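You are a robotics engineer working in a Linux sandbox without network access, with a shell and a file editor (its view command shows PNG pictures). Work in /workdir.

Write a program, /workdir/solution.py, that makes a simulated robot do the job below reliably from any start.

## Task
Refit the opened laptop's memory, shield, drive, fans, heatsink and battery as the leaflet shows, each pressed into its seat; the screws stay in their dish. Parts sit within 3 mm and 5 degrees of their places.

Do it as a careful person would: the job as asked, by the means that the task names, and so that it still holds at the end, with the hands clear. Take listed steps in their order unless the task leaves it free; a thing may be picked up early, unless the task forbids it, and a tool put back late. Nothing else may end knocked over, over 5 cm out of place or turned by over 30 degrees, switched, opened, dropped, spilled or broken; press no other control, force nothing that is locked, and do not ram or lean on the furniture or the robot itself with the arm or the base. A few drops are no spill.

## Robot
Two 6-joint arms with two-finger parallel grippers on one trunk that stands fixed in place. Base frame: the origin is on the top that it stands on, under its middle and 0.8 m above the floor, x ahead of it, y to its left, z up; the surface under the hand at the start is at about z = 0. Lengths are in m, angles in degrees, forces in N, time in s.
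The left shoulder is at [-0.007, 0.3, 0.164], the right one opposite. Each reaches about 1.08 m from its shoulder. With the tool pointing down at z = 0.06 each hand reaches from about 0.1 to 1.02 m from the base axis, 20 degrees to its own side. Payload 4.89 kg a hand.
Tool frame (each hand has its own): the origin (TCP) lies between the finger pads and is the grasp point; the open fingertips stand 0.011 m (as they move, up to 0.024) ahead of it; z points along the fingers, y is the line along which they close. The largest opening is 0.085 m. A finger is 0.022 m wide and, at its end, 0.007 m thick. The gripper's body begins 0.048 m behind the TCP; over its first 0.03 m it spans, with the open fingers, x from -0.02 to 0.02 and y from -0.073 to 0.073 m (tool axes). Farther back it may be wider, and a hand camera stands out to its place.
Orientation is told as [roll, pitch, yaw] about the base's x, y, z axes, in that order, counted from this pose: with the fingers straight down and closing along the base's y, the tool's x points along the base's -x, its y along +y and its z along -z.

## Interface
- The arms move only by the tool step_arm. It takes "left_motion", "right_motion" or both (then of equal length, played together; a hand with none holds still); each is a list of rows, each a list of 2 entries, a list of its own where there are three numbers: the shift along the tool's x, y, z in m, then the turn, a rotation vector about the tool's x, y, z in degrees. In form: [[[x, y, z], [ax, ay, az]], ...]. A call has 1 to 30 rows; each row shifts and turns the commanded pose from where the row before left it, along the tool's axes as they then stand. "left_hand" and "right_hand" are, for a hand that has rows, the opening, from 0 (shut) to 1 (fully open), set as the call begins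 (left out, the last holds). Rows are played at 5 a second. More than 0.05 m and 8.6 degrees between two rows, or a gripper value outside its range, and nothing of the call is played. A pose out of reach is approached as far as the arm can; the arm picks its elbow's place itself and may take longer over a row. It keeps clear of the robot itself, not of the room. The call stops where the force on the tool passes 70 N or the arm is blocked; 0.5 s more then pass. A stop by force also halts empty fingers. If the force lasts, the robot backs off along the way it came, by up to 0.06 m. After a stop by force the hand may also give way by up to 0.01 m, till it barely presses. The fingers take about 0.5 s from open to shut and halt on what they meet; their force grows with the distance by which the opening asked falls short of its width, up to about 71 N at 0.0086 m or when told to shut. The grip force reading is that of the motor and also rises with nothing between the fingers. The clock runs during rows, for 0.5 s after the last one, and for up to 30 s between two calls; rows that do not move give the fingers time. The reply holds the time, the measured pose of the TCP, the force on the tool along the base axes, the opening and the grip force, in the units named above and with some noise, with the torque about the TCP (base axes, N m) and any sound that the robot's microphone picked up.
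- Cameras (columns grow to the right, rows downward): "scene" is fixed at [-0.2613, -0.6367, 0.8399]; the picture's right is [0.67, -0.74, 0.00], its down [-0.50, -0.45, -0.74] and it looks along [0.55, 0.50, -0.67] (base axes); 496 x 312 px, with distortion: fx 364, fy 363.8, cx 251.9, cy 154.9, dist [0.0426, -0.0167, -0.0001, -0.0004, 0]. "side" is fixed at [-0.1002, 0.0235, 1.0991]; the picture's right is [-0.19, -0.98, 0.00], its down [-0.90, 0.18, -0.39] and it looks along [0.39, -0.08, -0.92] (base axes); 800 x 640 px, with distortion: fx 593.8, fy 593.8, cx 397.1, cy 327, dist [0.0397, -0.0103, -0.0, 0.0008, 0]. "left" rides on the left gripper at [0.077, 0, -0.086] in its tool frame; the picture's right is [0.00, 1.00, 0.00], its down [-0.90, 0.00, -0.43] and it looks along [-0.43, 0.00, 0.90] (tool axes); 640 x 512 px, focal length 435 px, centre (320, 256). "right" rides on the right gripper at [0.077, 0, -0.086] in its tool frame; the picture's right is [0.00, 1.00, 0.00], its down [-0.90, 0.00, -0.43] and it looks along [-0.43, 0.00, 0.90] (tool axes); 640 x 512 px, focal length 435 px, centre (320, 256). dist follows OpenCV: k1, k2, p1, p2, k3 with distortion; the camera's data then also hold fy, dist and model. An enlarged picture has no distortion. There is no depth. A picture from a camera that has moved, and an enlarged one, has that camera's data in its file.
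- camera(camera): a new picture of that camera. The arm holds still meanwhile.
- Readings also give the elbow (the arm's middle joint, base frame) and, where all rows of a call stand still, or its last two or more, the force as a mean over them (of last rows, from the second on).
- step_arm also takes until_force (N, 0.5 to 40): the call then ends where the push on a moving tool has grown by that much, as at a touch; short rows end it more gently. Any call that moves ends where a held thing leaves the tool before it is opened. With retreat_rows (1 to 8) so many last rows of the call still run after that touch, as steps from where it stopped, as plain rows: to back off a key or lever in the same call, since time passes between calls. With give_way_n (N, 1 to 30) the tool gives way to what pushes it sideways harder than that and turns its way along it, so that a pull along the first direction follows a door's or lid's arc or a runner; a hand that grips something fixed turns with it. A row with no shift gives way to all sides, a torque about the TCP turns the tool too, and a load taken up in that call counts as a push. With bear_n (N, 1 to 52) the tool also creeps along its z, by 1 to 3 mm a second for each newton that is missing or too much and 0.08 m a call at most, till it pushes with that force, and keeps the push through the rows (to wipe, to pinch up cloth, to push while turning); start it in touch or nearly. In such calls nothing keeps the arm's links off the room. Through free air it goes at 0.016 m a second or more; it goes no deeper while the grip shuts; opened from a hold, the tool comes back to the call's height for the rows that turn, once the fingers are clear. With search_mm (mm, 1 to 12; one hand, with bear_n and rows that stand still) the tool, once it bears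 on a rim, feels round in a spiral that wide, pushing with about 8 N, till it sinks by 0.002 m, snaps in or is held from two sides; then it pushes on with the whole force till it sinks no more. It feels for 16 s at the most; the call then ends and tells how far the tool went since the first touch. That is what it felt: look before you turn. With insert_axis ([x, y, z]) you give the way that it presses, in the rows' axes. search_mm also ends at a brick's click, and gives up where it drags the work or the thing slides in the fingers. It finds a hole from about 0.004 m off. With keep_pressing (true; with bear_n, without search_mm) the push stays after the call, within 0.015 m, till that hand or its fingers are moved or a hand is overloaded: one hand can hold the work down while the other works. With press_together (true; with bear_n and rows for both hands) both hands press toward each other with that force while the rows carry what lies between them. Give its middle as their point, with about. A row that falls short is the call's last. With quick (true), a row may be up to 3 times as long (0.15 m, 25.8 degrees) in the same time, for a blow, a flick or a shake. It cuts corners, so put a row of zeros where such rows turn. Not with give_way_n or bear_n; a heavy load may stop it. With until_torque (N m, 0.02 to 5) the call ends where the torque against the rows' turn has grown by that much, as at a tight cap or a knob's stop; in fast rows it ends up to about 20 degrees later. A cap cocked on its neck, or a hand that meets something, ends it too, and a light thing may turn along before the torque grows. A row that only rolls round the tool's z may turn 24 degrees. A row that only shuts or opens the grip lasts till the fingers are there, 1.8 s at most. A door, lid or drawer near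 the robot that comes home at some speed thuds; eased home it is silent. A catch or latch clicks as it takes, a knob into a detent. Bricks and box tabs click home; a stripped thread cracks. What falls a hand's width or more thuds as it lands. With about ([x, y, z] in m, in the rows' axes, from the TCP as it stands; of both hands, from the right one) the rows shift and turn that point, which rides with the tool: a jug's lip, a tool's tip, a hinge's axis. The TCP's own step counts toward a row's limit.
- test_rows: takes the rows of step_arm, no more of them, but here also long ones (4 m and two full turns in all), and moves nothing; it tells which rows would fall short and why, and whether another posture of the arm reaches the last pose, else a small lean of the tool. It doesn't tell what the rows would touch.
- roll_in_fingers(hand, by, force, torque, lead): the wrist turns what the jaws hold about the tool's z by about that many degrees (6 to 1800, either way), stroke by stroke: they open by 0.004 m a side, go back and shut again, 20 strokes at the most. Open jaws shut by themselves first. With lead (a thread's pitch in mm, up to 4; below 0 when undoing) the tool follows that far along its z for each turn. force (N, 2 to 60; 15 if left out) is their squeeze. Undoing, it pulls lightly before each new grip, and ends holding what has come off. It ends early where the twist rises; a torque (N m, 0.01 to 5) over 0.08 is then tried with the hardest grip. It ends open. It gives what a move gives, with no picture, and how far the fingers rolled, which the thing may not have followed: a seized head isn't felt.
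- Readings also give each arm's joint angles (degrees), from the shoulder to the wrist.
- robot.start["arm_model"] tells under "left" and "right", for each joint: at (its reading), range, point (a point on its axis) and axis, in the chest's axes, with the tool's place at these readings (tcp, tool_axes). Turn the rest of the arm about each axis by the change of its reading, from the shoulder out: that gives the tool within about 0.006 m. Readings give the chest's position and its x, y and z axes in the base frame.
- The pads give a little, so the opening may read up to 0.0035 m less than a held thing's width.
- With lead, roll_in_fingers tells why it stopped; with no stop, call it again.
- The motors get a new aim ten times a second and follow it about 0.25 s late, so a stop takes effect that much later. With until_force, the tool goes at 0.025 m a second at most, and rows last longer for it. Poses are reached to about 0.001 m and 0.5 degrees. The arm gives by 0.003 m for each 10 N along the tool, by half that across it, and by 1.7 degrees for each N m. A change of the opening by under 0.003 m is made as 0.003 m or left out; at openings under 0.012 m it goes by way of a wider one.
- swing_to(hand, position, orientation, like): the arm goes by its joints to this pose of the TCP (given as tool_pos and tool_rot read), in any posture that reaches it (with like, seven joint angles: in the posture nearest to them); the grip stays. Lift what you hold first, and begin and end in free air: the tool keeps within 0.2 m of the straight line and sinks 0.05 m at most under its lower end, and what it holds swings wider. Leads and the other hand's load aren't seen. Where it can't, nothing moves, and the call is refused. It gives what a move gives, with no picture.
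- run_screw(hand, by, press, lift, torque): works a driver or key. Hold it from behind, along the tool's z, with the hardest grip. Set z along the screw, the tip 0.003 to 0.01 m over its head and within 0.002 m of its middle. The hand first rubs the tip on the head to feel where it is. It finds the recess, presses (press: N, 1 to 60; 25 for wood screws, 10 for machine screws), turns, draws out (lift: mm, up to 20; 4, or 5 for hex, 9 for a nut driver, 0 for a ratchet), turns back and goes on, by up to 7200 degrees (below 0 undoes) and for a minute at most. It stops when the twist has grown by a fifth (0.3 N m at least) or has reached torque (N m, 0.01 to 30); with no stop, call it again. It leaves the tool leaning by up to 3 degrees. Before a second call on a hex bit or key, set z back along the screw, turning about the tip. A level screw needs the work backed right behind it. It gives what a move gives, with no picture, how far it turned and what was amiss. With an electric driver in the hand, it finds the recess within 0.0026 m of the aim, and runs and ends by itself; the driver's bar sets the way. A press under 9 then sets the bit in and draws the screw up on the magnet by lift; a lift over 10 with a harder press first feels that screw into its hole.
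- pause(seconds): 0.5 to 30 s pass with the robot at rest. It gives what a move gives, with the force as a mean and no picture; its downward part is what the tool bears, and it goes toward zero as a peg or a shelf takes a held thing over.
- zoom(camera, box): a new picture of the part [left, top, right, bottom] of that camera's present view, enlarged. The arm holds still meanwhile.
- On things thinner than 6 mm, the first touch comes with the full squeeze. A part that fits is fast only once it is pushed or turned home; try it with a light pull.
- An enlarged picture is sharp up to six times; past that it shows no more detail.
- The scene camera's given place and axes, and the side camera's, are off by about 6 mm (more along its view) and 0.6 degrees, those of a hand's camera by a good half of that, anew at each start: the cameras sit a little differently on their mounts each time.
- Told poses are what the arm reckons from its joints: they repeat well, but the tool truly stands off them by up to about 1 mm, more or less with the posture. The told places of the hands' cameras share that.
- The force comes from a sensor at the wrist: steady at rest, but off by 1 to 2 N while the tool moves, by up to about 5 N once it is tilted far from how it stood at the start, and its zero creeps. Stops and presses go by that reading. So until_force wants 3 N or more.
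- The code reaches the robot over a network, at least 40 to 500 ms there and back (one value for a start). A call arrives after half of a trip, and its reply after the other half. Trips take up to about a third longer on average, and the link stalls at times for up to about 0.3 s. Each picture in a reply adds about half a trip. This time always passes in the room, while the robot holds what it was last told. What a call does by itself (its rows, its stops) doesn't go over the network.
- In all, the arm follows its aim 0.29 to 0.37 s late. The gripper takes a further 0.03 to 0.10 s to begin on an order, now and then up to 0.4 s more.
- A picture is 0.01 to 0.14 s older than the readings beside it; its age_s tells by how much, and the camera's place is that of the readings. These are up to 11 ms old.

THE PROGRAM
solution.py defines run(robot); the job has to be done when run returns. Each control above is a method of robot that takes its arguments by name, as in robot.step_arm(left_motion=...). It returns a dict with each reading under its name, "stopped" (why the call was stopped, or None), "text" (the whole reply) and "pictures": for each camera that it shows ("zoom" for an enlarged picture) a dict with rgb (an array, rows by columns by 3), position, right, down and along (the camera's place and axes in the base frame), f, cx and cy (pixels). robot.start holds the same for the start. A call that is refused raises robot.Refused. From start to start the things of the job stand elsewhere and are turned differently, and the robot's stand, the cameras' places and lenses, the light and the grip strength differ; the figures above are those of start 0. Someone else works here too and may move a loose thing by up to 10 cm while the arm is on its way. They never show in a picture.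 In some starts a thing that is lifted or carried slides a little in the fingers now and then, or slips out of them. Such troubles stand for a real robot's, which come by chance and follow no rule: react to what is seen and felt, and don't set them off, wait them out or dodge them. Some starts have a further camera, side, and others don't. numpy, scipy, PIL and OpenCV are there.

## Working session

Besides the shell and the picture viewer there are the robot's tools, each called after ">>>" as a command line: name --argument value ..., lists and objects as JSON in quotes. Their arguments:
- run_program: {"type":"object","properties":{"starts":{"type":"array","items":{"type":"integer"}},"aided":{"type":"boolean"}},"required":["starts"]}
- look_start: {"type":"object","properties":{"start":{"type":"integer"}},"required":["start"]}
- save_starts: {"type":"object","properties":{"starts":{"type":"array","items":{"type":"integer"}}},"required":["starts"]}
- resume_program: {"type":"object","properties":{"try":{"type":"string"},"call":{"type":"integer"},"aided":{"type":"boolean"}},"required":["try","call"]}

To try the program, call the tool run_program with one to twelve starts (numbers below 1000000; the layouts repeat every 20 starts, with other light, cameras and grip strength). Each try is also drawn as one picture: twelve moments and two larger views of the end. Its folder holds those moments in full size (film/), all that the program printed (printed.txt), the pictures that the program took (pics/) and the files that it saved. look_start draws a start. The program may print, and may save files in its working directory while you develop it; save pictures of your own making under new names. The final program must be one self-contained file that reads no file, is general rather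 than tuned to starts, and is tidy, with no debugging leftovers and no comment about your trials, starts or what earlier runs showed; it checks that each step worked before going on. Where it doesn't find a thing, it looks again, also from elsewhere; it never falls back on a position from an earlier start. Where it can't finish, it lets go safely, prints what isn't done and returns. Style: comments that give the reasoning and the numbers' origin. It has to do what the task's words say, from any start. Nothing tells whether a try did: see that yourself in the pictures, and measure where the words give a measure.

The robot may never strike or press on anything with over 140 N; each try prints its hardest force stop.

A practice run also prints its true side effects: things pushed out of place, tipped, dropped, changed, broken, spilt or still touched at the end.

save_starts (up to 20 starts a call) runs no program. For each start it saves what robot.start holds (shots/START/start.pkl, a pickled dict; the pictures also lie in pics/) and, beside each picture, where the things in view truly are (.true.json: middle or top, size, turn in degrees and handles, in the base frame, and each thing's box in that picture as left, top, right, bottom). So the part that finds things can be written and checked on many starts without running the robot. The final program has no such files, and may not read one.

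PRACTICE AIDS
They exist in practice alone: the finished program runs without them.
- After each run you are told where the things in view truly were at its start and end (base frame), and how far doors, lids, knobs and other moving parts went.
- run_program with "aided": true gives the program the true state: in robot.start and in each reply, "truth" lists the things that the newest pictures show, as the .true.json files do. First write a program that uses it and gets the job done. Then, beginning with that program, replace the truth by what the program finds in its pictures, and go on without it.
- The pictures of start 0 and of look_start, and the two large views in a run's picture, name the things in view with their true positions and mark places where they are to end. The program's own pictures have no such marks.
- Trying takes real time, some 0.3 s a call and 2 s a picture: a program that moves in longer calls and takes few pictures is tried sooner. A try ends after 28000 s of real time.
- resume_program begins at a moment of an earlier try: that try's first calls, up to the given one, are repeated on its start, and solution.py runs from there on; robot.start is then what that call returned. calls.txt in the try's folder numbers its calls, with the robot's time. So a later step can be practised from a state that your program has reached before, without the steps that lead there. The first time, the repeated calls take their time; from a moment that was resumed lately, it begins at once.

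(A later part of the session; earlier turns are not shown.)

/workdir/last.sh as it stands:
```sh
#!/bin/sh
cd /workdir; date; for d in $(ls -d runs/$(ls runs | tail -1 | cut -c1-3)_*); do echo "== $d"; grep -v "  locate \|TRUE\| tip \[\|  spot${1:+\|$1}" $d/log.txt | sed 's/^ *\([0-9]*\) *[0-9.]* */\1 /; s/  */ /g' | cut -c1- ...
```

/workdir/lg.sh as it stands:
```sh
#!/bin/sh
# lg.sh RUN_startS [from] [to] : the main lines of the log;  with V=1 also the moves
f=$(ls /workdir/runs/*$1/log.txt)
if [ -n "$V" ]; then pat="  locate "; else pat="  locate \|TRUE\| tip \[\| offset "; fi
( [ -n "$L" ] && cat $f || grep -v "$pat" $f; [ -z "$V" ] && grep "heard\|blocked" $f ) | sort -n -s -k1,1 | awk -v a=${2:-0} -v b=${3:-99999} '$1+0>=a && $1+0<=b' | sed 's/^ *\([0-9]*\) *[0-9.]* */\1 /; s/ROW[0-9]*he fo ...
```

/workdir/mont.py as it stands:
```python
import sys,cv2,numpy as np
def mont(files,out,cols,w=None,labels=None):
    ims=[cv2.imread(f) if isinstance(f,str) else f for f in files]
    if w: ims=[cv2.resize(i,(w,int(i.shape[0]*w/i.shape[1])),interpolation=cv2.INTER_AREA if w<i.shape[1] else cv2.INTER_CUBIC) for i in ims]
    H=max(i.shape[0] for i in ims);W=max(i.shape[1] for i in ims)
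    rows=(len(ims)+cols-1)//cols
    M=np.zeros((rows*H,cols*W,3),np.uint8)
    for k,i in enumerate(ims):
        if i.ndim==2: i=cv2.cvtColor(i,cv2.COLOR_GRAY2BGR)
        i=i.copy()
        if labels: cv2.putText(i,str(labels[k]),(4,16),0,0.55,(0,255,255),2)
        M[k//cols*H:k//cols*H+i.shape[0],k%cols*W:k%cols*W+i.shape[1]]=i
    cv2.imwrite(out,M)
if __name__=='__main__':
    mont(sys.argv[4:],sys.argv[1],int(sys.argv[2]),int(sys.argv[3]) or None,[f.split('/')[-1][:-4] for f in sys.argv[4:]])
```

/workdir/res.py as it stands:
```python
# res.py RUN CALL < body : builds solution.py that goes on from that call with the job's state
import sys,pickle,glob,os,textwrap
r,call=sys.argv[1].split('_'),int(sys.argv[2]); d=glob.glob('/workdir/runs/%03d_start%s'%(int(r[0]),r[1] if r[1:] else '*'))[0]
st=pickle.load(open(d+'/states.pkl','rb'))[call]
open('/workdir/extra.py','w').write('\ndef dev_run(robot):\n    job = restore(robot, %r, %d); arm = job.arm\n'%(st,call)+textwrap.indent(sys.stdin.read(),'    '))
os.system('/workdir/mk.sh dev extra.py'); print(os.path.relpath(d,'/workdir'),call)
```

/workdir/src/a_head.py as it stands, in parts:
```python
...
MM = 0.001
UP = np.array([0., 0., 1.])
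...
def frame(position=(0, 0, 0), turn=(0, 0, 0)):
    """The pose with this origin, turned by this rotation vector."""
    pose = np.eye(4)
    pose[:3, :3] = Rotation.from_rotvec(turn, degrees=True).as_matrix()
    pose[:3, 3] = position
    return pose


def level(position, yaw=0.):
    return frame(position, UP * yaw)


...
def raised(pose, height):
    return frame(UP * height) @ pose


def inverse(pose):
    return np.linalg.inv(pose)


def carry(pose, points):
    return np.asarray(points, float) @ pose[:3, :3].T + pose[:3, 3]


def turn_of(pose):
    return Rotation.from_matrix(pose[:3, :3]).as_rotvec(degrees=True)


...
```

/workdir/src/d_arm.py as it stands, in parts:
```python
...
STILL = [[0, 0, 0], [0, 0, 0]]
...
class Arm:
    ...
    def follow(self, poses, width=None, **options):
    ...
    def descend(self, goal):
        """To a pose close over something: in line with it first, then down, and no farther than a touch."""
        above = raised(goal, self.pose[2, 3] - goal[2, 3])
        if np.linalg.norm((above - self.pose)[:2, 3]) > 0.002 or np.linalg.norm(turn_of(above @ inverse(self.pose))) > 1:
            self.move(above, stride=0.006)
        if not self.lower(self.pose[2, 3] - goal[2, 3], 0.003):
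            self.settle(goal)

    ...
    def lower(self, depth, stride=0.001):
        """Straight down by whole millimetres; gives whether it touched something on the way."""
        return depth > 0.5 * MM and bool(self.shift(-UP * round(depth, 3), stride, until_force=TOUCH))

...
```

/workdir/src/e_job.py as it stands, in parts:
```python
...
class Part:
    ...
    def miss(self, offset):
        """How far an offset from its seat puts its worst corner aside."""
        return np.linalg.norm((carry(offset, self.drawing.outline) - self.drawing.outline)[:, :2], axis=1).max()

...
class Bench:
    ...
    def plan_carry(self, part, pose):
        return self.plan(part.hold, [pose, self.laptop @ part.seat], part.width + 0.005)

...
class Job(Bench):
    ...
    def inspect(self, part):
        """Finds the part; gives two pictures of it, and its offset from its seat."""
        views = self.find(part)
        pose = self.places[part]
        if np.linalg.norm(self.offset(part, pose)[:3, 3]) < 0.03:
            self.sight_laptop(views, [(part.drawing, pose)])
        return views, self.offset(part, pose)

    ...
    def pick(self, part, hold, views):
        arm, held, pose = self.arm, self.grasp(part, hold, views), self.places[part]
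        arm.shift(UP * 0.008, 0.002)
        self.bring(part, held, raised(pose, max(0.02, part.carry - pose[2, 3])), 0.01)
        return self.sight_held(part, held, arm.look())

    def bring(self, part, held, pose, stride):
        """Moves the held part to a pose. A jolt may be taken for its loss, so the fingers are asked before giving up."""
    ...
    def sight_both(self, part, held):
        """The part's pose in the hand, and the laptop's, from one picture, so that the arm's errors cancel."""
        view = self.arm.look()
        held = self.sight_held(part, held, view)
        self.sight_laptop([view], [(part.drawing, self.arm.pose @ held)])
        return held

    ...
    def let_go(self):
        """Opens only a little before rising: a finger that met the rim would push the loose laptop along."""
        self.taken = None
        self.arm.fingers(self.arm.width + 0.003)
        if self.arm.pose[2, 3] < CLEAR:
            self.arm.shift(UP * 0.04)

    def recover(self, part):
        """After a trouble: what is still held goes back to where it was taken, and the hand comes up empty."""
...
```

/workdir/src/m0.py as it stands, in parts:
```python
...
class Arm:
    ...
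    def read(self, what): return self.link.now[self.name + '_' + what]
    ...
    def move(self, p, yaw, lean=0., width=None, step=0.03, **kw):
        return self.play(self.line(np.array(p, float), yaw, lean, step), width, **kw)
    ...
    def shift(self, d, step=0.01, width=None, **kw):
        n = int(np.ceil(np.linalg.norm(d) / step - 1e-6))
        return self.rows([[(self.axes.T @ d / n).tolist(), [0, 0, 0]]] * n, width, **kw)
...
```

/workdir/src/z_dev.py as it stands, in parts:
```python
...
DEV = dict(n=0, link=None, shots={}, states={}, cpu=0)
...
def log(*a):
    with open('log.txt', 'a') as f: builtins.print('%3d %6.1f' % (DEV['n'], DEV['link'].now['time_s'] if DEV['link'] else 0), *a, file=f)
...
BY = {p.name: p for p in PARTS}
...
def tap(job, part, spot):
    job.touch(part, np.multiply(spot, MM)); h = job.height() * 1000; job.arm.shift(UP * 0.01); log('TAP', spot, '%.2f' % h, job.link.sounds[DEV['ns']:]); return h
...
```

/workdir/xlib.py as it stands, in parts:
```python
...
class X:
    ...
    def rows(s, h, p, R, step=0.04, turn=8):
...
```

```bash
cd /workdir && cat >> src/z_dev.py <<'EOF'
def landing6(job, H, x0=-8, y0=0.3, tilt=2.5, y1=-0.3, deep=0.0, x1=0, last=0.5):
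    views, off = job.inspect(H); arm = job.arm; _, hold = job.plan_carry(H, job.places[H]); held = job.pick(H, hold, views)
    def entry(x, y, z, t): return frame((x * MM, y * MM + 0.17, z * MM), (-t, 0, 0)) @ frame((0, -0.17, 0))
    E = entry(x0, y0, 0, tilt)
    job.bring(H, held, raised(job.laptop @ H.seat @ E, 0.03), 0.02)
    held = job.sight_both(H, held)
    for height, slack, tries in (0.014, 0.002, 1), (0.009, 0.0009, 4):
        for attempt in range(tries):
            goal = raised(job.laptop @ H.seat @ E, height) @ inverse(held)
            if attempt > 1: arm.move(raised(goal, 0.004) @ level((0, 0, 0), 2 * (-1) ** attempt))
            arm.descend(goal); held = job.sight_both(H, held)
            offset = inverse(E) @ job.offset(H, arm.pose @ held)
            if H.miss(offset) < slack + 0.0001 * attempt: break
    def note(w):
        o = job.offset(H, arm.pose @ held); f = lambda y: '%.1f,%.1f,%.1f' % tuple(carry(o, (0, y * MM, 0)) * 1000 - [0, y, 0])
        log('LAND', w, 'L', f(170), 'R', f(-170), 'ry %.1f' % turn_of(o)[1], arm.read('contact_force'), arm.read('torque')[::2], ''.join(x[0] for x in job.link.sounds[DEV['ns']:])); DEV['ns'] = len(job.link.sounds)
    note('aligned %s' % ((x0, y0, tilt, y1, deep, x1),))
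    S = job.laptop @ H.seat
    arm.lower(carry(job.offset(H, arm.pose @ held), (0, 0.17, 0))[2] - deep * MM); arm.rows([STILL] * 2); note('down')
    arm.move(S @ entry(x1, y0, deep, tilt) @ inverse(held), stride=0.002); arm.rows([STILL] * 2); note('forward')
    poses = [S @ entry(x1, y, deep, t) @ inverse(held) for y, t in np.linspace((y0, tilt), (y1, last + 1), 4)[1:]]
    arm.follow(poses); arm.rows([STILL] * 2); note('level')
    if arm.lower(0.004): arm.rows([STILL] * 2); note('touch'); arm.shift(UP * MM)
    arm.rows([STILL] * 2); note('last')
    job.places[H] = arm.pose @ held; job.let_go()
    job.inspect(H)
    tap(job, H, (18, 165, 0.3)); tap(job, H, (18, -161, 0.3))
EOF
python3 res.py 64_6 485 <<'EOF'
H = BY['heatsink']
for k in [dict(x0=-8), dict(x0=-8, y0=0.6), dict(x0=-5), dict(x0=-11)]:
    try: landing6(job, H, **k)
    except Trouble as t: log('TROUBLE', t); job.recover(H)
EOF
```

```text
runs/064_start6 485
```

>>> resume_program --try "runs/064_start6" --call 485

```text
start 6: the program ran to its end; ended at 1620 s after 307 calls; force stops 0; side effects: none; picture: runs/082_start6/film.png
truly, at the start (base frame, m): memory module middle [0.235, 0.12, 0.016], turned -90.0 degrees; memory shield middle [0.17, 0.12, 0.013], turned -90.0 degrees; teal ssd middle [0.203, 0.025, 0.016], turned 0.0 degrees; brown cooling fan middle [0.191, 0.317, 0.018], turned -90.0 degrees; black cooling fan middle [0.195, 0.227, 0.018], turned -90.0 degrees; heatsink middle [0.342, 0.181, 0.016], turned -90.0 degrees; laptop battery middle [0.548, -0.434, 0.003], turned 95.0 degrees; red antenna lead middle [0.362, -0.503, 0.045], turned to 150.0 degrees (shut 0.0, open 150.0); keyboard ribbon cable middle [0.338, -0.314, 0.009], turned to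 -0.0 degrees (shut 0.0, open 50.0); sensor ribbon cable middle [0.327, -0.35, 0.01], turned to -0.0 degrees (shut 0.0, open 50.0); usb board ribbon cable middle [0.331, -0.38, 0.009], turned to -0.0 degrees (shut 0.0, open 50.0); backlight ribbon cable middle [0.326, -0.339, 0.01], turned to -0.0 degrees (shut 0.0, open 50.0); keyboard connector latch middle [0.314, -0.314, 0.012], turned to -0.0 degrees (shut 0.0, open 90.0); touchpad ribbon cable middle [0.338, -0.276, 0.009], turned to -0.0 degrees (shut 0.0, open 50.0); bit magnetiser middle [0.435, -0.021, 0.01], turned -90.0 degrees; laptop lid middle [0.299, -0.3, 0.003], turned to -0.0 degrees (shut 0.0, open 135.0)
truly, at the end (base frame, m): memory shield middle [0.224, -0.273, 0.012], turned -89.0 degrees; teal ssd middle [0.189, -0.308, 0.012], turned -90.0 degrees; brown cooling fan middle [0.27, -0.186, 0.011], turned -91.0 degrees; black cooling fan middle [0.274, -0.412, 0.011], turned -90.0 degrees; heatsink middle [0.262, -0.304, 0.014], turned -90.0 degrees; laptop battery middle [0.548, -0.434, 0.003], turned 95.0 degrees; right fan wheel middle [0.282, -0.419, 0.011], turned to 0.1 degrees (shut 0.0, open 360.0); steel tweezers middle [0.323, -0.537, 0.005], turned -90.0 degrees; tweezers leg middle [0.313, -0.543, 0.004], turned to -0.0 degrees (shut 0.0, open 3.0); red antenna lead middle [0.364, -0.506, 0.045], turned to 150.0 degrees (shut 0.0, open 150.0); usb board connector latch middle [0.314, -0.383, 0.012], turned to -0.0 degrees (shut 0.0, open 90.0); usb board ribbon cable middle [0.331, -0.383, 0.009], turned to 0.0 degrees (shut 0.0, open 50.0); sensor connector latch middle [0.315, -0.353, 0.012], turned to -0.0 degrees (shut 0.0, open 90.0); sensor ribbon cable middle [0.327,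 -0.353, 0.01], turned to -0.0 degrees (shut 0.0, open 50.0); backlight connector latch middle [0.315, -0.343, 0.012], turned to -0.0 degrees (shut 0.0, open 90.0); backlight ribbon cable middle [0.326, -0.343, 0.01], turned to -0.0 degrees (shut 0.0, open 50.0)
truly, parts that move: red antenna lead turns from 0 (shut) to 150 (open) degrees: 150 at the start, 150 to 150 on the way, 150 at the end; keyboard ribbon cable turns from 0 (shut) to 50 (open) degrees: -0 at the start, -0 to -0 on the way, -0 at the end; sensor ribbon cable turns from 0 (shut) to 50 (open) degrees: -0 at the start, -0 to -0 on the way, -0 at the end; usb board ribbon cable turns from 0 (shut) to 50 (open) degrees: -0 at the start, -0 to -0 on the way, 0 at the end; backlight ribbon cable turns from 0 (shut) to 50 (open) degrees: -0 at the start, -0 to -0 on the way, -0 at the end; keyboard connector latch turns from 0 (shut) to 90 (open) degrees: -0 at the start, -0 to -0 on the way, -0 at the end; touchpad ribbon cable turns from 0 (shut) to 50 (open) degrees: -0 at the start, -0 to -0 on the way, 0 at the end; laptop lid turns from 0 (shut) to 135 (open) degrees: -0 at the start, -0 to -0 on the way, -0 at the end
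real 817 s; 0 troubles; ssssspspspspspspspsspspspspsp 5 seated
```

```bash
cd /workdir && ./last.sh ' offset'
```

```text
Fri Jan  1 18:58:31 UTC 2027
== runs/082_start6
489 INSPECT heatsink left (0.04 -0.44 2.43 | 0.70 0.20 -0.19)
489 >> pick heatsink
511 LAND aligned (-8, 0.3, 2.5, -0.3, 0.0, 0) L -8.4,0.1,8.6 R -8.3,0.4,24.2 ry 0.0 [-0.4, 0.2, -0.2] [-0.13, 0.02] 
513 LAND down L -8.5,1.2,1.2 R -8.4,1.5,15.6 ry 0.0 [-0.1, 1.1, 1.2] [0.0, 0.02] 
515 LAND forward L -1.1,-0.0,-1.5 R 0.9,0.4,14.6 ry 0.0 [0.3, 2.0, 0.4] [0.01, 0.21] 
517 LAND level L 0.4,0.2,0.7 R 0.6,0.3,9.7 ry -0.2 [0.7, 1.4, 1.0] [-0.22, 0.25] 
519 LAND touch L 0.8,0.4,1.1 R 0.3,0.5,8.9 ry -0.0 [0.3, 0.9, 0.7] [-0.19, 0.18] 
521 LAND last L 0.7,0.4,1.1 R 0.8,0.5,8.9 ry 0.1 [0.6, 3.2, -0.4] [-0.12, 0.2] 
528 INSPECT heatsink left (0.51 0.16 4.27 | -0.29 0.61 0.10)
533 TAP (18, 165, 0.3) 16.59 []
550 TAP (18, -161, 0.3) 20.83 []
563 INSPECT heatsink left (0.45 0.28 4.26 | -0.32 0.63 0.16)
563 >> pick heatsink
587 LAND aligned (-8, 0.6, 2.5, -0.3, 0.0, 0) L -8.8,0.9,9.5 R -8.6,1.1,21.2 ry 0.1 [0.4, 0.7, 0.6] [0.07, -0.08] psps
589 LAND down L -9.3,0.6,0.0 R -8.5,0.9,12.9 ry -0.1 [-0.3, 0.0, 1.8] [-0.08, -0.04] 
591 LAND forward L -0.1,0.7,-0.1 R 1.2,1.0,14.0 ry 0.1 [-0.3, 0.4, -0.7] [-0.19, 0.0] 
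593 LAND level L 0.9,0.2,0.0 R -0.1,0.3,8.2 ry 0.0 [-0.1, 3.5, 0.4] [-0.23, 0.04] 
595 LAND touch L 0.1,-0.6,-1.4 R -0.3,-0.5,6.8 ry 0.1 [0.5, 1.5, 0.5] [-0.07, 0.01] p
597 LAND last L 0.1,-0.2,-1.6 R -0.3,-0.1,7.2 ry 0.4 [0.7, 2.5, -0.1] [-0.04, 0.0] s
604 INSPECT heatsink left (-0.31 -0.06 2.44 | 0.55 0.75 -0.03)
610 TAP (18, 165, 0.3) 17.53 []
624 TAP (18, -161, 0.3) 16.26 []
637 INSPECT heatsink left (-0.11 -0.11 1.50 | 0.24 0.57 -0.15)
637 >> pick heatsink
679 LAND aligned (-5, 0.3, 2.5, -0.3, 0.0, 0) L -4.3,1.4,10.2 R -4.8,1.6,23.3 ry 0.1 [-0.1, 0.6, -0.5] [-0.18, -0.02] psspspsps
681 LAND down L -4.4,1.3,1.3 R -4.8,1.5,13.3 ry 0.0 [-0.2, -0.3, 1.1] [0.17, 0.0] 
683 LAND forward L -0.6,-0.4,-1.9 R -0.4,-0.0,14.8 ry 0.1 [0.2, 0.4, 0.3] [-0.15, 0.0] p
685 LAND level L 0.6,0.3,-0.5 R 0.7,0.4,8.5 ry -0.1 [0.3, 0.6, 0.1] [-0.18, 0.01] 
687 LAND touch L 0.8,-0.1,-0.9 R 1.0,-0.0,8.1 ry -0.2 [1.0, -0.2, 0.5] [-0.06, -0.04] 
689 LAND last L 0.7,-0.1,-0.7 R 0.8,-0.0,8.3 ry -0.1 [0.4, 0.7, -0.6] [-0.2, 0.02] 
696 INSPECT heatsink left (0.73 -0.55 4.20 | -0.15 1.19 0.18)
702 TAP (18, 165, 0.3) 16.51 []
716 TAP (18, -161, 0.3) 16.02 []
729 INSPECT heatsink left (-0.00 -0.35 1.88 | 0.48 0.69 -0.17)
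729 >> pick heatsink
754 LAND aligned (-11, 0.3, 2.5, -0.3, 0.0, 0) L -10.7,0.8,10.1 R -11.0,1.0,22.4 ry -0.2 [0.8, -0.4, 0.0] [-0.05, 0.01] s
756 LAND down L -10.8,1.5,0.0 R -10.5,1.7,12.9 ry -0.2 [0.5, -0.5, 1.0] [0.09, 0.05] 
758 LAND forward L -0.9,-0.2,-0.5 R -0.0,0.1,14.2 ry -0.1 [-1.6, -1.5, 0.3] [-0.07, 0.28] 
760 LAND level L 0.4,-0.4,-0.5 R -0.5,-0.2,9.5 ry 0.1 [-1.6, 0.3, 0.4] [0.01, 0.42] 
762 LAND touch L 3.5,-0.6,-1.8 R -1.0,-0.5,8.2 ry 0.1 [0.0, -0.7, -0.3] [-0.03, 0.0] p
764 LAND last L 3.6,-0.7,-1.2 R -0.9,-0.6,8.8 ry 0.1 [0.4, -0.4, -0.1] [-0.05, 0.02] 
771 INSPECT heatsink left (0.21 -0.52 2.84 | 0.53 0.75 -0.90)
777 TAP (18, 165, 0.3) 17.89 []
792 TAP (18, -161, 0.3) 16.21 []
```

```bash
cd /workdir; nproc; free -g | head -2; for d in runs/064_* runs/082_*; do echo $d; tail -1 $d/printed.txt | cut -c1-120; tail -1 $d/calls.txt | cut -c1-100; done; grep -h "heard" runs/064_start*/log.txt | grep -o "heard[^']*" | sort | uniq -c | sort -rn | head -20; cat goon.py; ./lg.sh 064_start6 0 490 | cut -c1-150 | head -90
```

```text
2
               total        used        free      shared  buff/cache   available
Mem:               3           0           3           0           0           3
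runs/064_start0
real 2473 s; 24 troubles; ssspspspspspssps 5 seated
1220 2466.1 s camera
runs/064_start2
real 1580 s; 18 troubles; sssspspsspspspss 6 seated
851 1600.8 s camera
runs/064_start6
real 3667 s; 4 troubles; ssssspspspspsppsspspsppsspspsppspspssppspsspspsppsspsspspspspspspspsps 6 seated
1546 3302.8 s camera
runs/082_start6
real 817 s; 0 troubles; ssssspspspspspspspsspspspspsp 5 seated
792 1619.9 s step_arm
     52 heard: snap
     34 heard: pop
      4 heard: snap, pop
      2 heard: pop, pop
      1 heard: snap, snap
      1 heard: pop, snap

def dev_run(robot):
    job = Job(robot); job.begin()
    for part in PARTS:
        try: job.refit(part)
        except Trouble as t: print(t)
8 spot laptop 8 (300.92 -295.48 -5.36 | 0.11 -0.23 0.23)
14 calibrated True left (-1.34 0.32 -5.61 | 0.13 -0.19 -0.04) laptop (299.24 -298.35 -0.01 | 0.00 0.00 0.22)
14 spot memory 8 None
16 spot memory 16 (234.96 120.38 14.77 | -0.40 -0.11 0.12)
20 INSPECT memory left (11.58 389.06 4.67 | -0.28 0.50 -0.35)
20 >> pick memory
31 >> place memory
50 INSPECT memory left (0.02 -0.08 2.47 | 0.69 0.89 1.21)
58 left {'give_way_n': 2, 'bear_n': 50} tip [ 228.17 -269.08 13.64] [-1.4, -0.6, 1.6] F [1.0, -0.4, 50.2] w 0.0 53.0 ['heard: snap']
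62 PRESSED memory 0 proud 2.11 left -0.1 t:15.63 10:15.29 25:14.75 50:13.52['snap'] 25:13.75 10:13.97 2:14.31 
67 INSPECT memory left (-0.24 -0.07 1.79 | 0.51 1.36 1.15)
67 ==== SEATED memory (-0.24 -0.07 1.79 | 0.51 1.36 1.15)
67 spot drive 16 (203.07 25.06 15.35 | 0.55 -0.19 90.16)
71 INSPECT drive left (17.09 328.10 3.98 | 1.13 0.03 89.77)
71 >> pick drive
80 >> place drive
100 INSPECT drive left (-1.53 -1.75 13.80 | 0.84 0.49 -0.08)
100 >> slide drive
107 !!!! drive: the drive is not under the fingers
113 INSPECT drive left (-1.79 -2.15 15.34 | 0.69 3.64 -0.06)
113 >> slide drive
117 !!!! drive: the drive is not under the fingers
123 INSPECT drive left (-1.93 -2.16 15.82 | 0.59 5.40 -0.16)
123 >> slide drive
128 !!!! drive: the drive is not under the fingers
134 INSPECT drive left (-3.37 -0.60 4.41 | -0.75 7.00 -0.56)
134 >> slide drive
148 INSPECT drive left (-0.23 -0.27 2.05 | -0.24 8.30 -0.21)
152 left dn tip [ 190.46 -303.02 14.53] [0.2, 0.1, 0.1] F [0.4, 0.2, 1.5] w 0.0 53.1 ['heard: snap', 'touch']
155 PRESSED drive 0 proud 1.08 left 0.1 t:14.51['snap'] 10:14.33 2:14.41 
160 INSPECT drive left (0.09 -0.98 3.65 | -0.40 5.20 -0.24)
160 ==== SEATED drive (0.09 -0.98 3.65 | -0.40 5.20 -0.24)
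160 spot shield 16 (170.55 120.87 16.44 | -0.18 1.05 0.18)
164 INSPECT shield left (-52.54 388.93 -0.16 | -0.15 -0.20 -0.07)
164 >> pick shield
174 >> place shield
192 INSPECT shield left (0.03 -0.24 1.50 | -0.26 -0.77 0.01)
199 left {'give_way_n': 2, 'bear_n': 25} tip [ 224.34 -269.13 14.63] [-0.8, -0.1, 0.4] F [0.4, -0.5, 24.0] w 0.0 52.7 ['heard: snap']
202 PRESSED shield 0 proud 1.47 left 0.1 t:16.41 10:16.01 25:14.61['snap'] 10:14.93 2:15.21 
207 INSPECT shield left (-0.14 -0.11 0.10 | 0.05 -0.90 0.06)
207 ==== SEATED shield (-0.14 -0.11 0.10 | 0.05 -0.90 0.06)
207 spot brown fan 16 (202.50 320.39 19.50 | 0.20 0.12 0.11)
221 calibrated True right (1.00 0.59 4.49 | 0.23 0.11 0.02) laptop (299.50 -297.80 0.01 | 0.00 0.00 -0.10)
225 INSPECT brown fan right (-73.85 500.87 6.11 | -0.22 -0.15 -1.10)
225 >> pick brown fan
236 >> place brown fan
253 INSPECT brown fan right (0.38 -0.34 1.03 | 0.28 -0.17 0.19)
258 right dn tip [ 255.64 -178.94 14.13] [-0.1, -0.1, 1.0] F [0.3, 0.0, 0.3] w 0.0 50.3 ['heard: snap', 'stopped in row 10 (rig: the force on the tool
261 PRESSED brown fan 0 proud -0.26 right -0.2 t:14.11['snap'] 10:13.99 2:14.21 
266 INSPECT brown fan right (-0.07 -0.12 -0.16 | -0.33 -0.38 0.10)
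266 ==== SEATED brown fan (-0.07 -0.12 -0.16 | -0.33 -0.38 0.10)
266 spot black fan 16 (202.30 220.64 15.71 | -0.25 -0.17 -0.10)
270 INSPECT black fan right (-79.31 634.17 6.53 | -1.33 0.39 -0.10)
270 >> pick black fan
283 >> place black fan
310 INSPECT black fan left (0.15 -0.01 1.22 | -1.64 0.17 -0.23)
317 left dn tip [ 254.08 -414.2 15.23] [0.0, -0.2, -0.1] F [0.4, 0.2, 1.7] w 0.0 52.7 ['heard: snap', 'touch']
320 PRESSED black fan 0 proud 0.59 left -0.2 t:15.19['snap'] 10:15.09 2:15.39 
325 INSPECT black fan left (-0.04 0.28 -0.09 | -1.45 1.11 -0.37)
325 ==== SEATED black fan (-0.04 0.28 -0.09 | -1.45 1.11 -0.37)
325 spot heatsink 16 (341.78 181.08 18.46 | -0.72 0.33 0.21)
329 INSPECT heatsink left (85.36 480.36 4.73 | -0.76 0.33 -0.38)
329 >> pick heatsink
338 >> place heatsink
358 INSPECT heatsink left (0.51 -0.42 4.74 | -0.26 -0.44 -0.19)
367 left {'give_way_n': 2, 'bear_n': 20} tip [ 279.44 -134.72 16.73] [-0.3, -0.8, 0.3] F [0.7, -0.6, 19.5] w 0.0 52.8 ['heard: pop']
370 PRESSED heatsink 165 proud 4.52 left -0.7 t:19.01 20:16.58['pop'] 10:16.66 2:16.90 
387 PRESSED heatsink -161 proud 5.68 right 8.0 t:20.53 20:17.87 10:14.56 2:15.52 
399 PRESSED heatsink 5 proud 2.55 right 1.4 t:17.12 10:16.65 25:15.67 50:15.61 25:15.65 10:16.20 2:16.55 
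404 right dn tip [ 254.76 -180.24 14.13] [-0.1, 0.1, 1.2] F [0.5, 0.6, 0.5] w 0.0 50.6 ['heard: snap', 'touch']
407 PRESSED brown fan 0 proud -0.03 right 0.1 t:14.11['snap'] 10:14.01 2:14.01 ['pop']
407 right {} tip [ 254.26 -180.7 43.93] [0.0, 0.1, 1.2] F [-0.2, 0.4, -0.6] w 0.0 50.4 ['heard: pop']
412 right dn tip [ 254.46 -179.64 14.03] [-0.1, 0.1, 1.2] F [-0.3, -0.4, 0.8] w 0.0 50.5 ['heard: snap', 'touch']
415 PRESSED brown fan 0 proud -0.13 right 0.1 t:14.01['pop', 'snap'] 10:13.91 2:14.09 
428 PRESSED brown fan 0 proud 0.07 right 0.3 t:14.21 10:14.09 25:14.13 50:14.01 25:14.09 10:14.11 2:14.19 
449 PRESSED black fan 0 proud 0.72 left 0.3 t:15.11 10:15.03 25:14.99 50:14.91 25:15.03 10:14.99 2:15.17 
454 INSPECT heatsink left (0.24 -0.44 2.00 | 0.49 0.61 -0.51)
454 >> pick heatsink
462 left {} tip [ 217.46 -386.17 20.04] [0.1, 0.4, 90.3] F [0.1, 0.5, -0.4] w 0.0161 35.8 ['heard: pop']
464 >> place heatsink
474 left dn tip [ 218. -386.75 18.15] [-0.7, 1.3, 90.8] F [0.1, 0.4, 0.4] w 0.0161 35.7 ['heard: snap']
485 INSPECT heatsink left (0.03 -0.43 2.43 | 0.67 0.20 -0.18)
```

```bash
cd /workdir && cat sv.py; cat src/b_draw0.py | cut -c1-170; grep -n "DRIVE" -A8 src/b_draw1.py | cut -c1-170 | head -30; L=1 V=1 ./lg.sh 064_start6 80 160 | cut -c1-190 | head -50; grep "locate DRIVE" runs/064_start6/log.txt | cut -c1-150
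```

```text
# show views of a run with their fits:  sv.py run n1 n2 ... [-c crop] [-k scale]
import sys,pickle,glob,cv2,numpy as np
import dv
from dv import *
def load(run):
    r=str(run).split('_'); d=glob.glob('/workdir/runs/%03d_start%s'%(int(r[0]),r[1] if r[1:] else '*'))[0]; return pickle.load(open(d+'/shots.pkl','rb'))
def view_of(s,mount=None):
    p=dict(s['cam']); p['rgb']=cv2.imdecode(s['jpg'],1)
    return View(p,s['mount'] if mount is None else mount,s['hand'],s['width'])
if __name__=='__main__':
    a=sys.argv[1:]; raw='-r' in a; crop='-c' in a; k=2
    if '-k' in a: k=float(a[a.index('-k')+1]); del a[a.index('-k'):a.index('-k')+2]
    a=[x for x in a if x[0]!='-']; S=load(a[0]); ims=[]
    for n in map(int,a[1:]):
        s=S[n]; v=view_of(s); im=cv2.resize(np.uint8(255*(cv2.imdecode(s['jpg'],1)/255)**0.75),None,fx=k,fy=k,interpolation=cv2.INTER_CUBIC)[...,::-1].copy()
        if not raw:
            for f in s['fits']:
                im=overlay(v,getattr(dv,f['name']),f['pose'],k,[(getattr(dv,d),T) for d,T in f['covers']],im)
        ims.append(im)
    mont(ims,'v/a.png',min(len(ims),2 if len(ims)<5 else 3),None,a[1:])
# ---------------------------------------------------------------- drawings of the things

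BRIGHT, DARK, EITHER = 1, -1, 0  # the inside of an edge against what lies outside it


def line(corners, z, tone=EITHER, wall=0., inset=0.):
    """Edge samples (mm) along corners that run anticlockwise round the inside; wall is the drop outside."""
    corners = np.c_[corners, np.full(len(corners), z)]
    rows = []
    for a, b in zip(corners, corners[1:]):
        length = np.linalg.norm(b - a)
        way = (b - a) / length
        outward = np.cross(way, UP)
        count = max(1, round((length - 2) / 1.5) + 1)
        for s in np.linspace(1, length - 1, count):  # 1.5 mm apart, and clear of the blurred corners
            rows.append([*(a + s * way - inset * outward), *outward, tone, wall])
    return rows


def box(x0, x1, y0, y1, z, tone=EITHER, wall=0.):
    return line([(x0, y0), (x1, y0), (x1, y1), (x0, y1), (x0, y0)], z, tone, wall)


def ring(x, y, r, z, tone=EITHER):
    angles = np.linspace(0, 2 * np.pi, max(12, round(4 * r)), endpoint=False)
    return [[x + r * c, y + r * s, z, c, s, 0, tone, 0] for c, s in zip(np.cos(angles), np.sin(angles))]


def fan(corners):
    """A fan's dark housing, the paler top plate just inside that, and the hub."""
    return [line(corners, 0, DARK, 6), line(corners, 0, BRIGHT, inset=0.9), ring(0, 0, 13.1, -0.5, BRIGHT)]


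class Drawing:
    """The edges by which a thing is known, and the outline of what it covers."""

    def __init__(self, edges, outline=None):
        rows = np.concatenate(edges)
        self.points, self.normals = rows[:, :3] * MM, rows[:, 3:6]
        self.tones, self.walls = rows[:, 6], rows[:, 7] * MM
        self.size = np.linalg.norm(self.points, axis=1).max()
        flat = cv2.convexHull(np.float32(rows[:, :2]))[:, 0] if outline is None else np.array(outline)
        self.outline = np.c_[flat, np.zeros(len(flat))] * MM


45:DRIVE = Drawing([  # board, sticker, contacts, gilt notch
46-    box(-10.9, 10.9, -40, 40, 0, EITHER, 0.8), box(3.1, 8.5, -37.2, -31.9, 0, BRIGHT),
47-    line([(-9.5, 37.6), (10, 37.6)], 0, BRIGHT), line([(4, -40), (2.9, -37), (0, -35.8), (-2.9, -37), (-4, -40)], 0, BRIGHT)])
48-
49-SHIELD = Drawing([  # can, printed mark
50-    box(-20.9, 20.9, -37, 37, 0, EITHER, 4), box(-20.8, 20.8, -36.9, 36.9, 0),
51-    line([(2, -8.7), (8, -9.7), (7.9, -5.4), (2.8, -4.2), (2, -8.7)], 0, DARK)])
52-
53-BROWN_FAN = Drawing(fan([
80 locate DRIVE [80] (201.89 25.27 51.32 | 0.50 0.29 90.16) 0.91 moved (-0.52 0.49 0.02 | -0.06 -0.07 -0.07)
80 >> place drive
83 locate DRIVE [83] (189.78 -303.30 51.25 | -0.21 0.36 0.50) 0.87 moved (0.33 -0.43 -0.17 | -0.11 0.39 -0.25)
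83 locate LAPTOP [83] (299.63 -298.14 0.04 | 0.03 0.01 0.29) 0.89 moved (0.20 0.11 -0.26 | -0.02 -0.07 0.07)
83 offset drive (1.22 -0.29 38.40 | -0.23 0.35 0.02) held (0.28 0.27 -8.65 | 0.30 0.36 -0.39)
84 left dn tip [ 189.5 -303.71 26.81] [-0.5, 0.0, 0.9] F [0.3, 0.6, 0.0] w 0.0796 17.9 
87 locate DRIVE [87] (188.51 -302.58 30.49 | -0.15 0.25 0.48) 0.91 moved (-0.05 0.00 -0.17 | -0.05 0.39 -0.02)
87 locate LAPTOP [87] (299.62 -298.46 0.11 | 0.02 -0.04 0.26) 0.84 moved (-0.00 -0.33 0.07 | -0.01 -0.05 -0.03)
87 offset drive (-0.01 0.69 17.66 | -0.17 0.29 0.03) held (0.24 0.27 -8.81 | 0.25 0.75 -0.42)
88 left dn tip [ 188.31 -303.09 19.61] [-0.4, -0.5, 0.9] F [-0.5, 0.3, 0.2] w 0.0796 17.2 
91 locate DRIVE [91] (188.38 -303.37 23.20 | -0.06 -0.06 0.65) 0.86 moved (-0.20 0.32 -0.09 | 0.08 0.19 0.17)
91 locate LAPTOP [91] (299.76 -298.35 -0.20 | 0.04 -0.06 0.19) 0.82 moved (0.13 0.11 -0.31 | 0.02 -0.02 -0.07)
91 offset drive (-0.27 -0.34 10.73 | -0.11 0.00 0.26) held (0.03 0.59 -8.90 | 0.33 0.94 -0.25)
92 left dn tip [ 188.32 -304.16 18.51] [-0.3, -1.0, 0.9] F [0.2, -0.1, 1.1] w 0.0796 17.9 ['touch']
94 left {'left_hand': 0.972} tip [ 188.6 -304.17 21.02] [-0.4, -1.0, 0.9] F [0.3, -0.2, 1.4] w 0.0833 0.0 
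100 locate DRIVE [98, 100] (186.91 -304.84 26.68 | 0.87 0.51 0.36) 0.53 moved (-1.68 -1.26 3.38 | 0.93 0.57 -0.29)
100 locate LAPTOP [98, 100] (299.50 -298.30 0.04 | 0.03 0.02 0.24) 0.91 moved (-0.26 0.05 0.25 | -0.01 0.08 0.05)
100 INSPECT drive left (-1.53 -1.75 13.80 | 0.84 0.49 -0.08)
100 TRUE teal ssd [0.189, -0.303, 0.013] -90.0 0 [0.012, 0.015]
100 >> slide drive
103 left dn tip [ 189.98 -304.27 31.53] [0.3, -0.2, 0.7] F [-0.3, 0.4, 0.9] w 0.0 50.2 
107 left dn tip [ 189.88 -304.02 21.63] [0.2, -0.2, 0.2] F [-0.3, 0.7, 0.3] w 0.0 50.5 
107 !!!! drive: the drive is not under the fingers
108 left {'left_hand': 0.035} tip [ 189.88 -304.02 21.42] [0.2, -0.2, 0.2] F [-0.3, 0.9, 0.4] w 0.0021 0.1 
113 locate DRIVE [111, 113] (186.54 -305.17 28.86 | 0.74 3.74 0.37) 0.54 moved (-0.40 -0.30 2.18 | -0.12 3.22 -0.02)
113 locate LAPTOP [111, 113] (299.34 -298.25 0.53 | 0.07 0.10 0.22) 0.86 moved (-0.16 0.05 0.49 | 0.03 0.08 -0.02)
113 INSPECT drive left (-1.79 -2.15 15.34 | 0.69 3.64 -0.06)
113 TRUE teal ssd [0.189, -0.303, 0.013] -90.0 0 [0.012, 0.015]
113 >> slide drive
116 left dn tip [ 189.56 -304.86 33.63] [0.1, 0.1, 0.3] F [0.1, 0.6, 1.2] w 0.0 45.5 
117 left dn tip [ 189.76 -304.86 23.83] [0.1, 0.1, 0.3] F [0.0, 0.5, 0.8] w 0.0 44.2 
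117 !!!! drive: the drive is not under the fingers
118 left {'left_hand': 0.035} tip [ 189.76 -304.86 23.72] [0.1, 0.1, 0.3] F [0.0, 0.6, 0.6] w 0.0021 0.0 
123 locate DRIVE [121, 123] (186.66 -305.06 28.93 | 0.58 5.47 0.27) 0.57 moved (0.12 0.12 0.08 | -0.15 1.73 -0.12)
123 locate LAPTOP [121, 123] (299.62 -298.14 0.18 | 0.01 0.07 0.23) 0.92 moved (0.28 0.10 -0.35 | -0.05 -0.03 0.00)
123 INSPECT drive left (-1.93 -2.16 15.82 | 0.59 5.40 -0.16)
123 TRUE teal ssd [0.189, -0.303, 0.013] -90.0 0 [0.012, 0.015]
123 >> slide drive
126 left dn tip [ 189.66 -305.14 34.23] [-0.1, 0.1, 0.5] F [0.7, 0.3, 0.7] w 0.0 50.5 
128 left dn tip [ 189.66 -305.34 23.83] [-0.1, 0.1, 0.5] F [-0.6, 0.5, 0.8] w 0.0 50.3 
128 !!!! drive: the drive is not under the fingers
129 left {'left_hand': 0.035} tip [ 189.56 -305.34 23.72] [-0.1, 0.1, 0.5] F [-0.4, 0.6, 0.7] w 0.0021 0.1 
134 locate DRIVE [132, 134] (184.75 -303.51 17.83 | -0.67 7.06 -0.13) 0.58 moved (-0.84 1.44 -11.25 | -1.22 1.60 -0.47)
134 locate LAPTOP [132, 134] (299.17 -298.12 0.51 | 0.10 0.06 0.22) 0.80 moved (-0.45 0.02 0.32 | 0.09 -0.00 -0.00)
134 INSPECT drive left (-3.37 -0.60 4.41 | -0.75 7.00 -0.56)
134 TRUE teal ssd [0.189, -0.303, 0.013] -90.0 0 [0.012, 0.015]
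134 >> slide drive
137 left dn tip [ 187.12 -303.14 22.63] [-0.1, 0.2, -0.1] F [-0.1, 0.6, 1.1] w 0.0 38.9 
141 left dn tip [ 187.42 -303.4 17.53] [0.0, 0.2, -0.1] F [-0.1, 0.6, 1.2] w 0.0 39.4 ['touch']
142 left {'bear_n': 4} tip [ 191.12 -302.84 16.23] [-0.1, 0.2, 0.4] F [0.0, 0.1, 0.7] w 0.0 39.5 
 71  141.0   locate DRIVE [69, 71] (203.09 25.24 17.49 | 1.23 0.05 90.18) 0.87 moved (0.19 -0.01 2.13 | 0.58 -0.28 0.02)
 74  146.9   locate DRIVE [69, 71, 74] (202.88 25.29 17.00 | 0.49 0.39 90.23) 0.82 moved (0.04 0.20 -0.49 | -0.25 0.68 0.05)
 80  158.6   locate DRIVE [80] (201.89 25.27 51.32 | 0.50 0.29 90.16) 0.91 moved (-0.52 0.49 0.02 | -0.06 -0.07 -0.07)
 83  166.4   locate DRIVE [83] (189.78 -303.30 51.25 | -0.21 0.36 0.50) 0.87 moved (0.33 -0.43 -0.17 | -0.11 0.39 -0.25)
 87  172.7   locate DRIVE [87] (188.51 -302.58 30.49 | -0.15 0.25 0.48) 0.91 moved (-0.05 0.00 -0.17 | -0.05 0.39 -0.02)
 91  178.1   locate DRIVE [91] (188.38 -303.37 23.20 | -0.06 -0.06 0.65) 0.86 moved (-0.20 0.32 -0.09 | 0.08 0.19 0.17)
100  192.9   locate DRIVE [98, 100] (186.91 -304.84 26.68 | 0.87 0.51 0.36) 0.53 moved (-1.68 -1.26 3.38 | 0.93 0.57 -0.29)
113  216.1   locate DRIVE [111, 113] (186.54 -305.17 28.86 | 0.74 3.74 0.37) 0.54 moved (-0.40 -0.30 2.18 | -0.12 3.22 -0.02)
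123  235.6   locate DRIVE [121, 123] (186.66 -305.06 28.93 | 0.58 5.47 0.27) 0.57 moved (0.12 0.12 0.08 | -0.15 1.73 -0.12)
134  256.1   locate DRIVE [132, 134] (184.75 -303.51 17.83 | -0.67 7.06 -0.13) 0.58 moved (-0.84 1.44 -11.25 | -1.22 1.60 -0.47)
148  279.8   locate DRIVE [146, 148] (187.73 -303.16 15.49 | -0.24 8.39 0.21) 0.57 moved (3.24 0.38 -1.96 | 0.41 1.33 0.38)
160  303.6   locate DRIVE [158, 160] (188.00 -303.81 17.12 | -0.38 5.24 0.18) 0.65 moved (0.03 -0.65 1.65 | -0.15 -3.15 -0.05)
```

```bash
cd /workdir && python3 sv.py 64_6 98 100 -r -k 1.5 && cp v/a.png v/b.png && python3 sv.py 64_6 98 100 -k 1.5; cat dv.py | head -40
```

```text
import pickle,sys,time,glob,os
import numpy as np
np.set_printoptions(precision=3, suppress=True, linewidth=170)
for f in ('a_head','b_draw0','b_draw1','c_vision'):
    if os.path.exists('/workdir/src/%s.py'%f): exec(compile(open('/workdir/src/%s.py'%f).read(),f,'exec'))
from mont import mont
def attitude(yaw, lean=0., roll=0.):
    return Rotation.from_euler('xyz', [roll, lean, yaw], degrees=True).as_matrix() * [-1, 1, -1]
def toolof(p):
    ax=np.stack([p['right'],p['down'],p['along']],1)
    C=np.array([[0,1,0],[-0.903,0,-0.43],[-0.43,0,0.903]]).T
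    R=Rotation.from_matrix(ax@C.T).as_matrix(); T=np.eye(4); T[:3,:3]=R; T[:3,3]=p['position']-R@[0.077,0,-0.086]
    return T@np.diag([-1.,1,-1,1])
def mkview(p, mount=None, width=None, hand=None):
    if width is None:
        r=p.get('reading') or {}
        width=r.get((hand or 'left')+'_grip_width',0.085)
    return View(p, np.eye(4) if mount is None else mount, toolof(p), width)
def overlay(view, drawing, pose, k=2, covers=(), im=None, crop=False):
    if im is None:
        im=cv2.resize(np.uint8(255*(view.rgb/255)**0.7),None,fx=k,fy=k,interpolation=cv2.INTER_CUBIC)[...,::-1].copy()
    mask=view.mask(covers)
    for c in cv2.findContours(cv2.resize(mask,None,fx=k,fy=k,interpolation=0),cv2.RETR_LIST,cv2.CHAIN_APPROX_SIMPLE)[0]: cv2.polylines(im,[c],True,(255,255,0),1)
    P,seen,ac,found=view.match(drawing,pose,2,mask); uv=view.pixels(pose,P)
    ok=found&(abs(((uv-seen)*ac).sum(1))<1)
    for q,o,f in zip(uv,ok,found):
        c=tuple(np.int32(((q+.5)*k-.5)*16)); cv2.circle(im,c,16,(0,255,0) if o else (0,160,255) if f else (0,0,255),-1,cv2.LINE_AA,4)
    if crop and len(uv):
        a=np.maximum(0,(uv.min(0)-15)*k).astype(int); b=((uv.max(0)+15)*k).astype(int); im=im[a[1]:b[1],a[0]:b[0]]
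    return im
def ps(T): return '(%.2f %.2f %.2f | %.2f %.2f %.2f)'%(*T[:3,3]*1000,*turn_of(T))Traceback (most recent call last):
  File "/workdir/sv.py", line 13, in <module>
    a=[x for x in a if x[0]!='-']; S=load(a[0]); ims=[]
                                     ~~~~^^^^^^
  File "/workdir/sv.py", line 6, in load
    r=str(run).split('_'); d=glob.glob('/workdir/runs/%03d_start%s'%(int(r[0]),r[1] if r[1:] else '*'))[0]; return pickle.load(open(d+'/shots.pkl','rb'))
                                                                                                                               ~~~~^^^^^^^^^^^^^^^^^^^^^
FileNotFoundError: [Errno 2] No such file or directory: '/workdir/runs/064_start6/shots.pkl'
```

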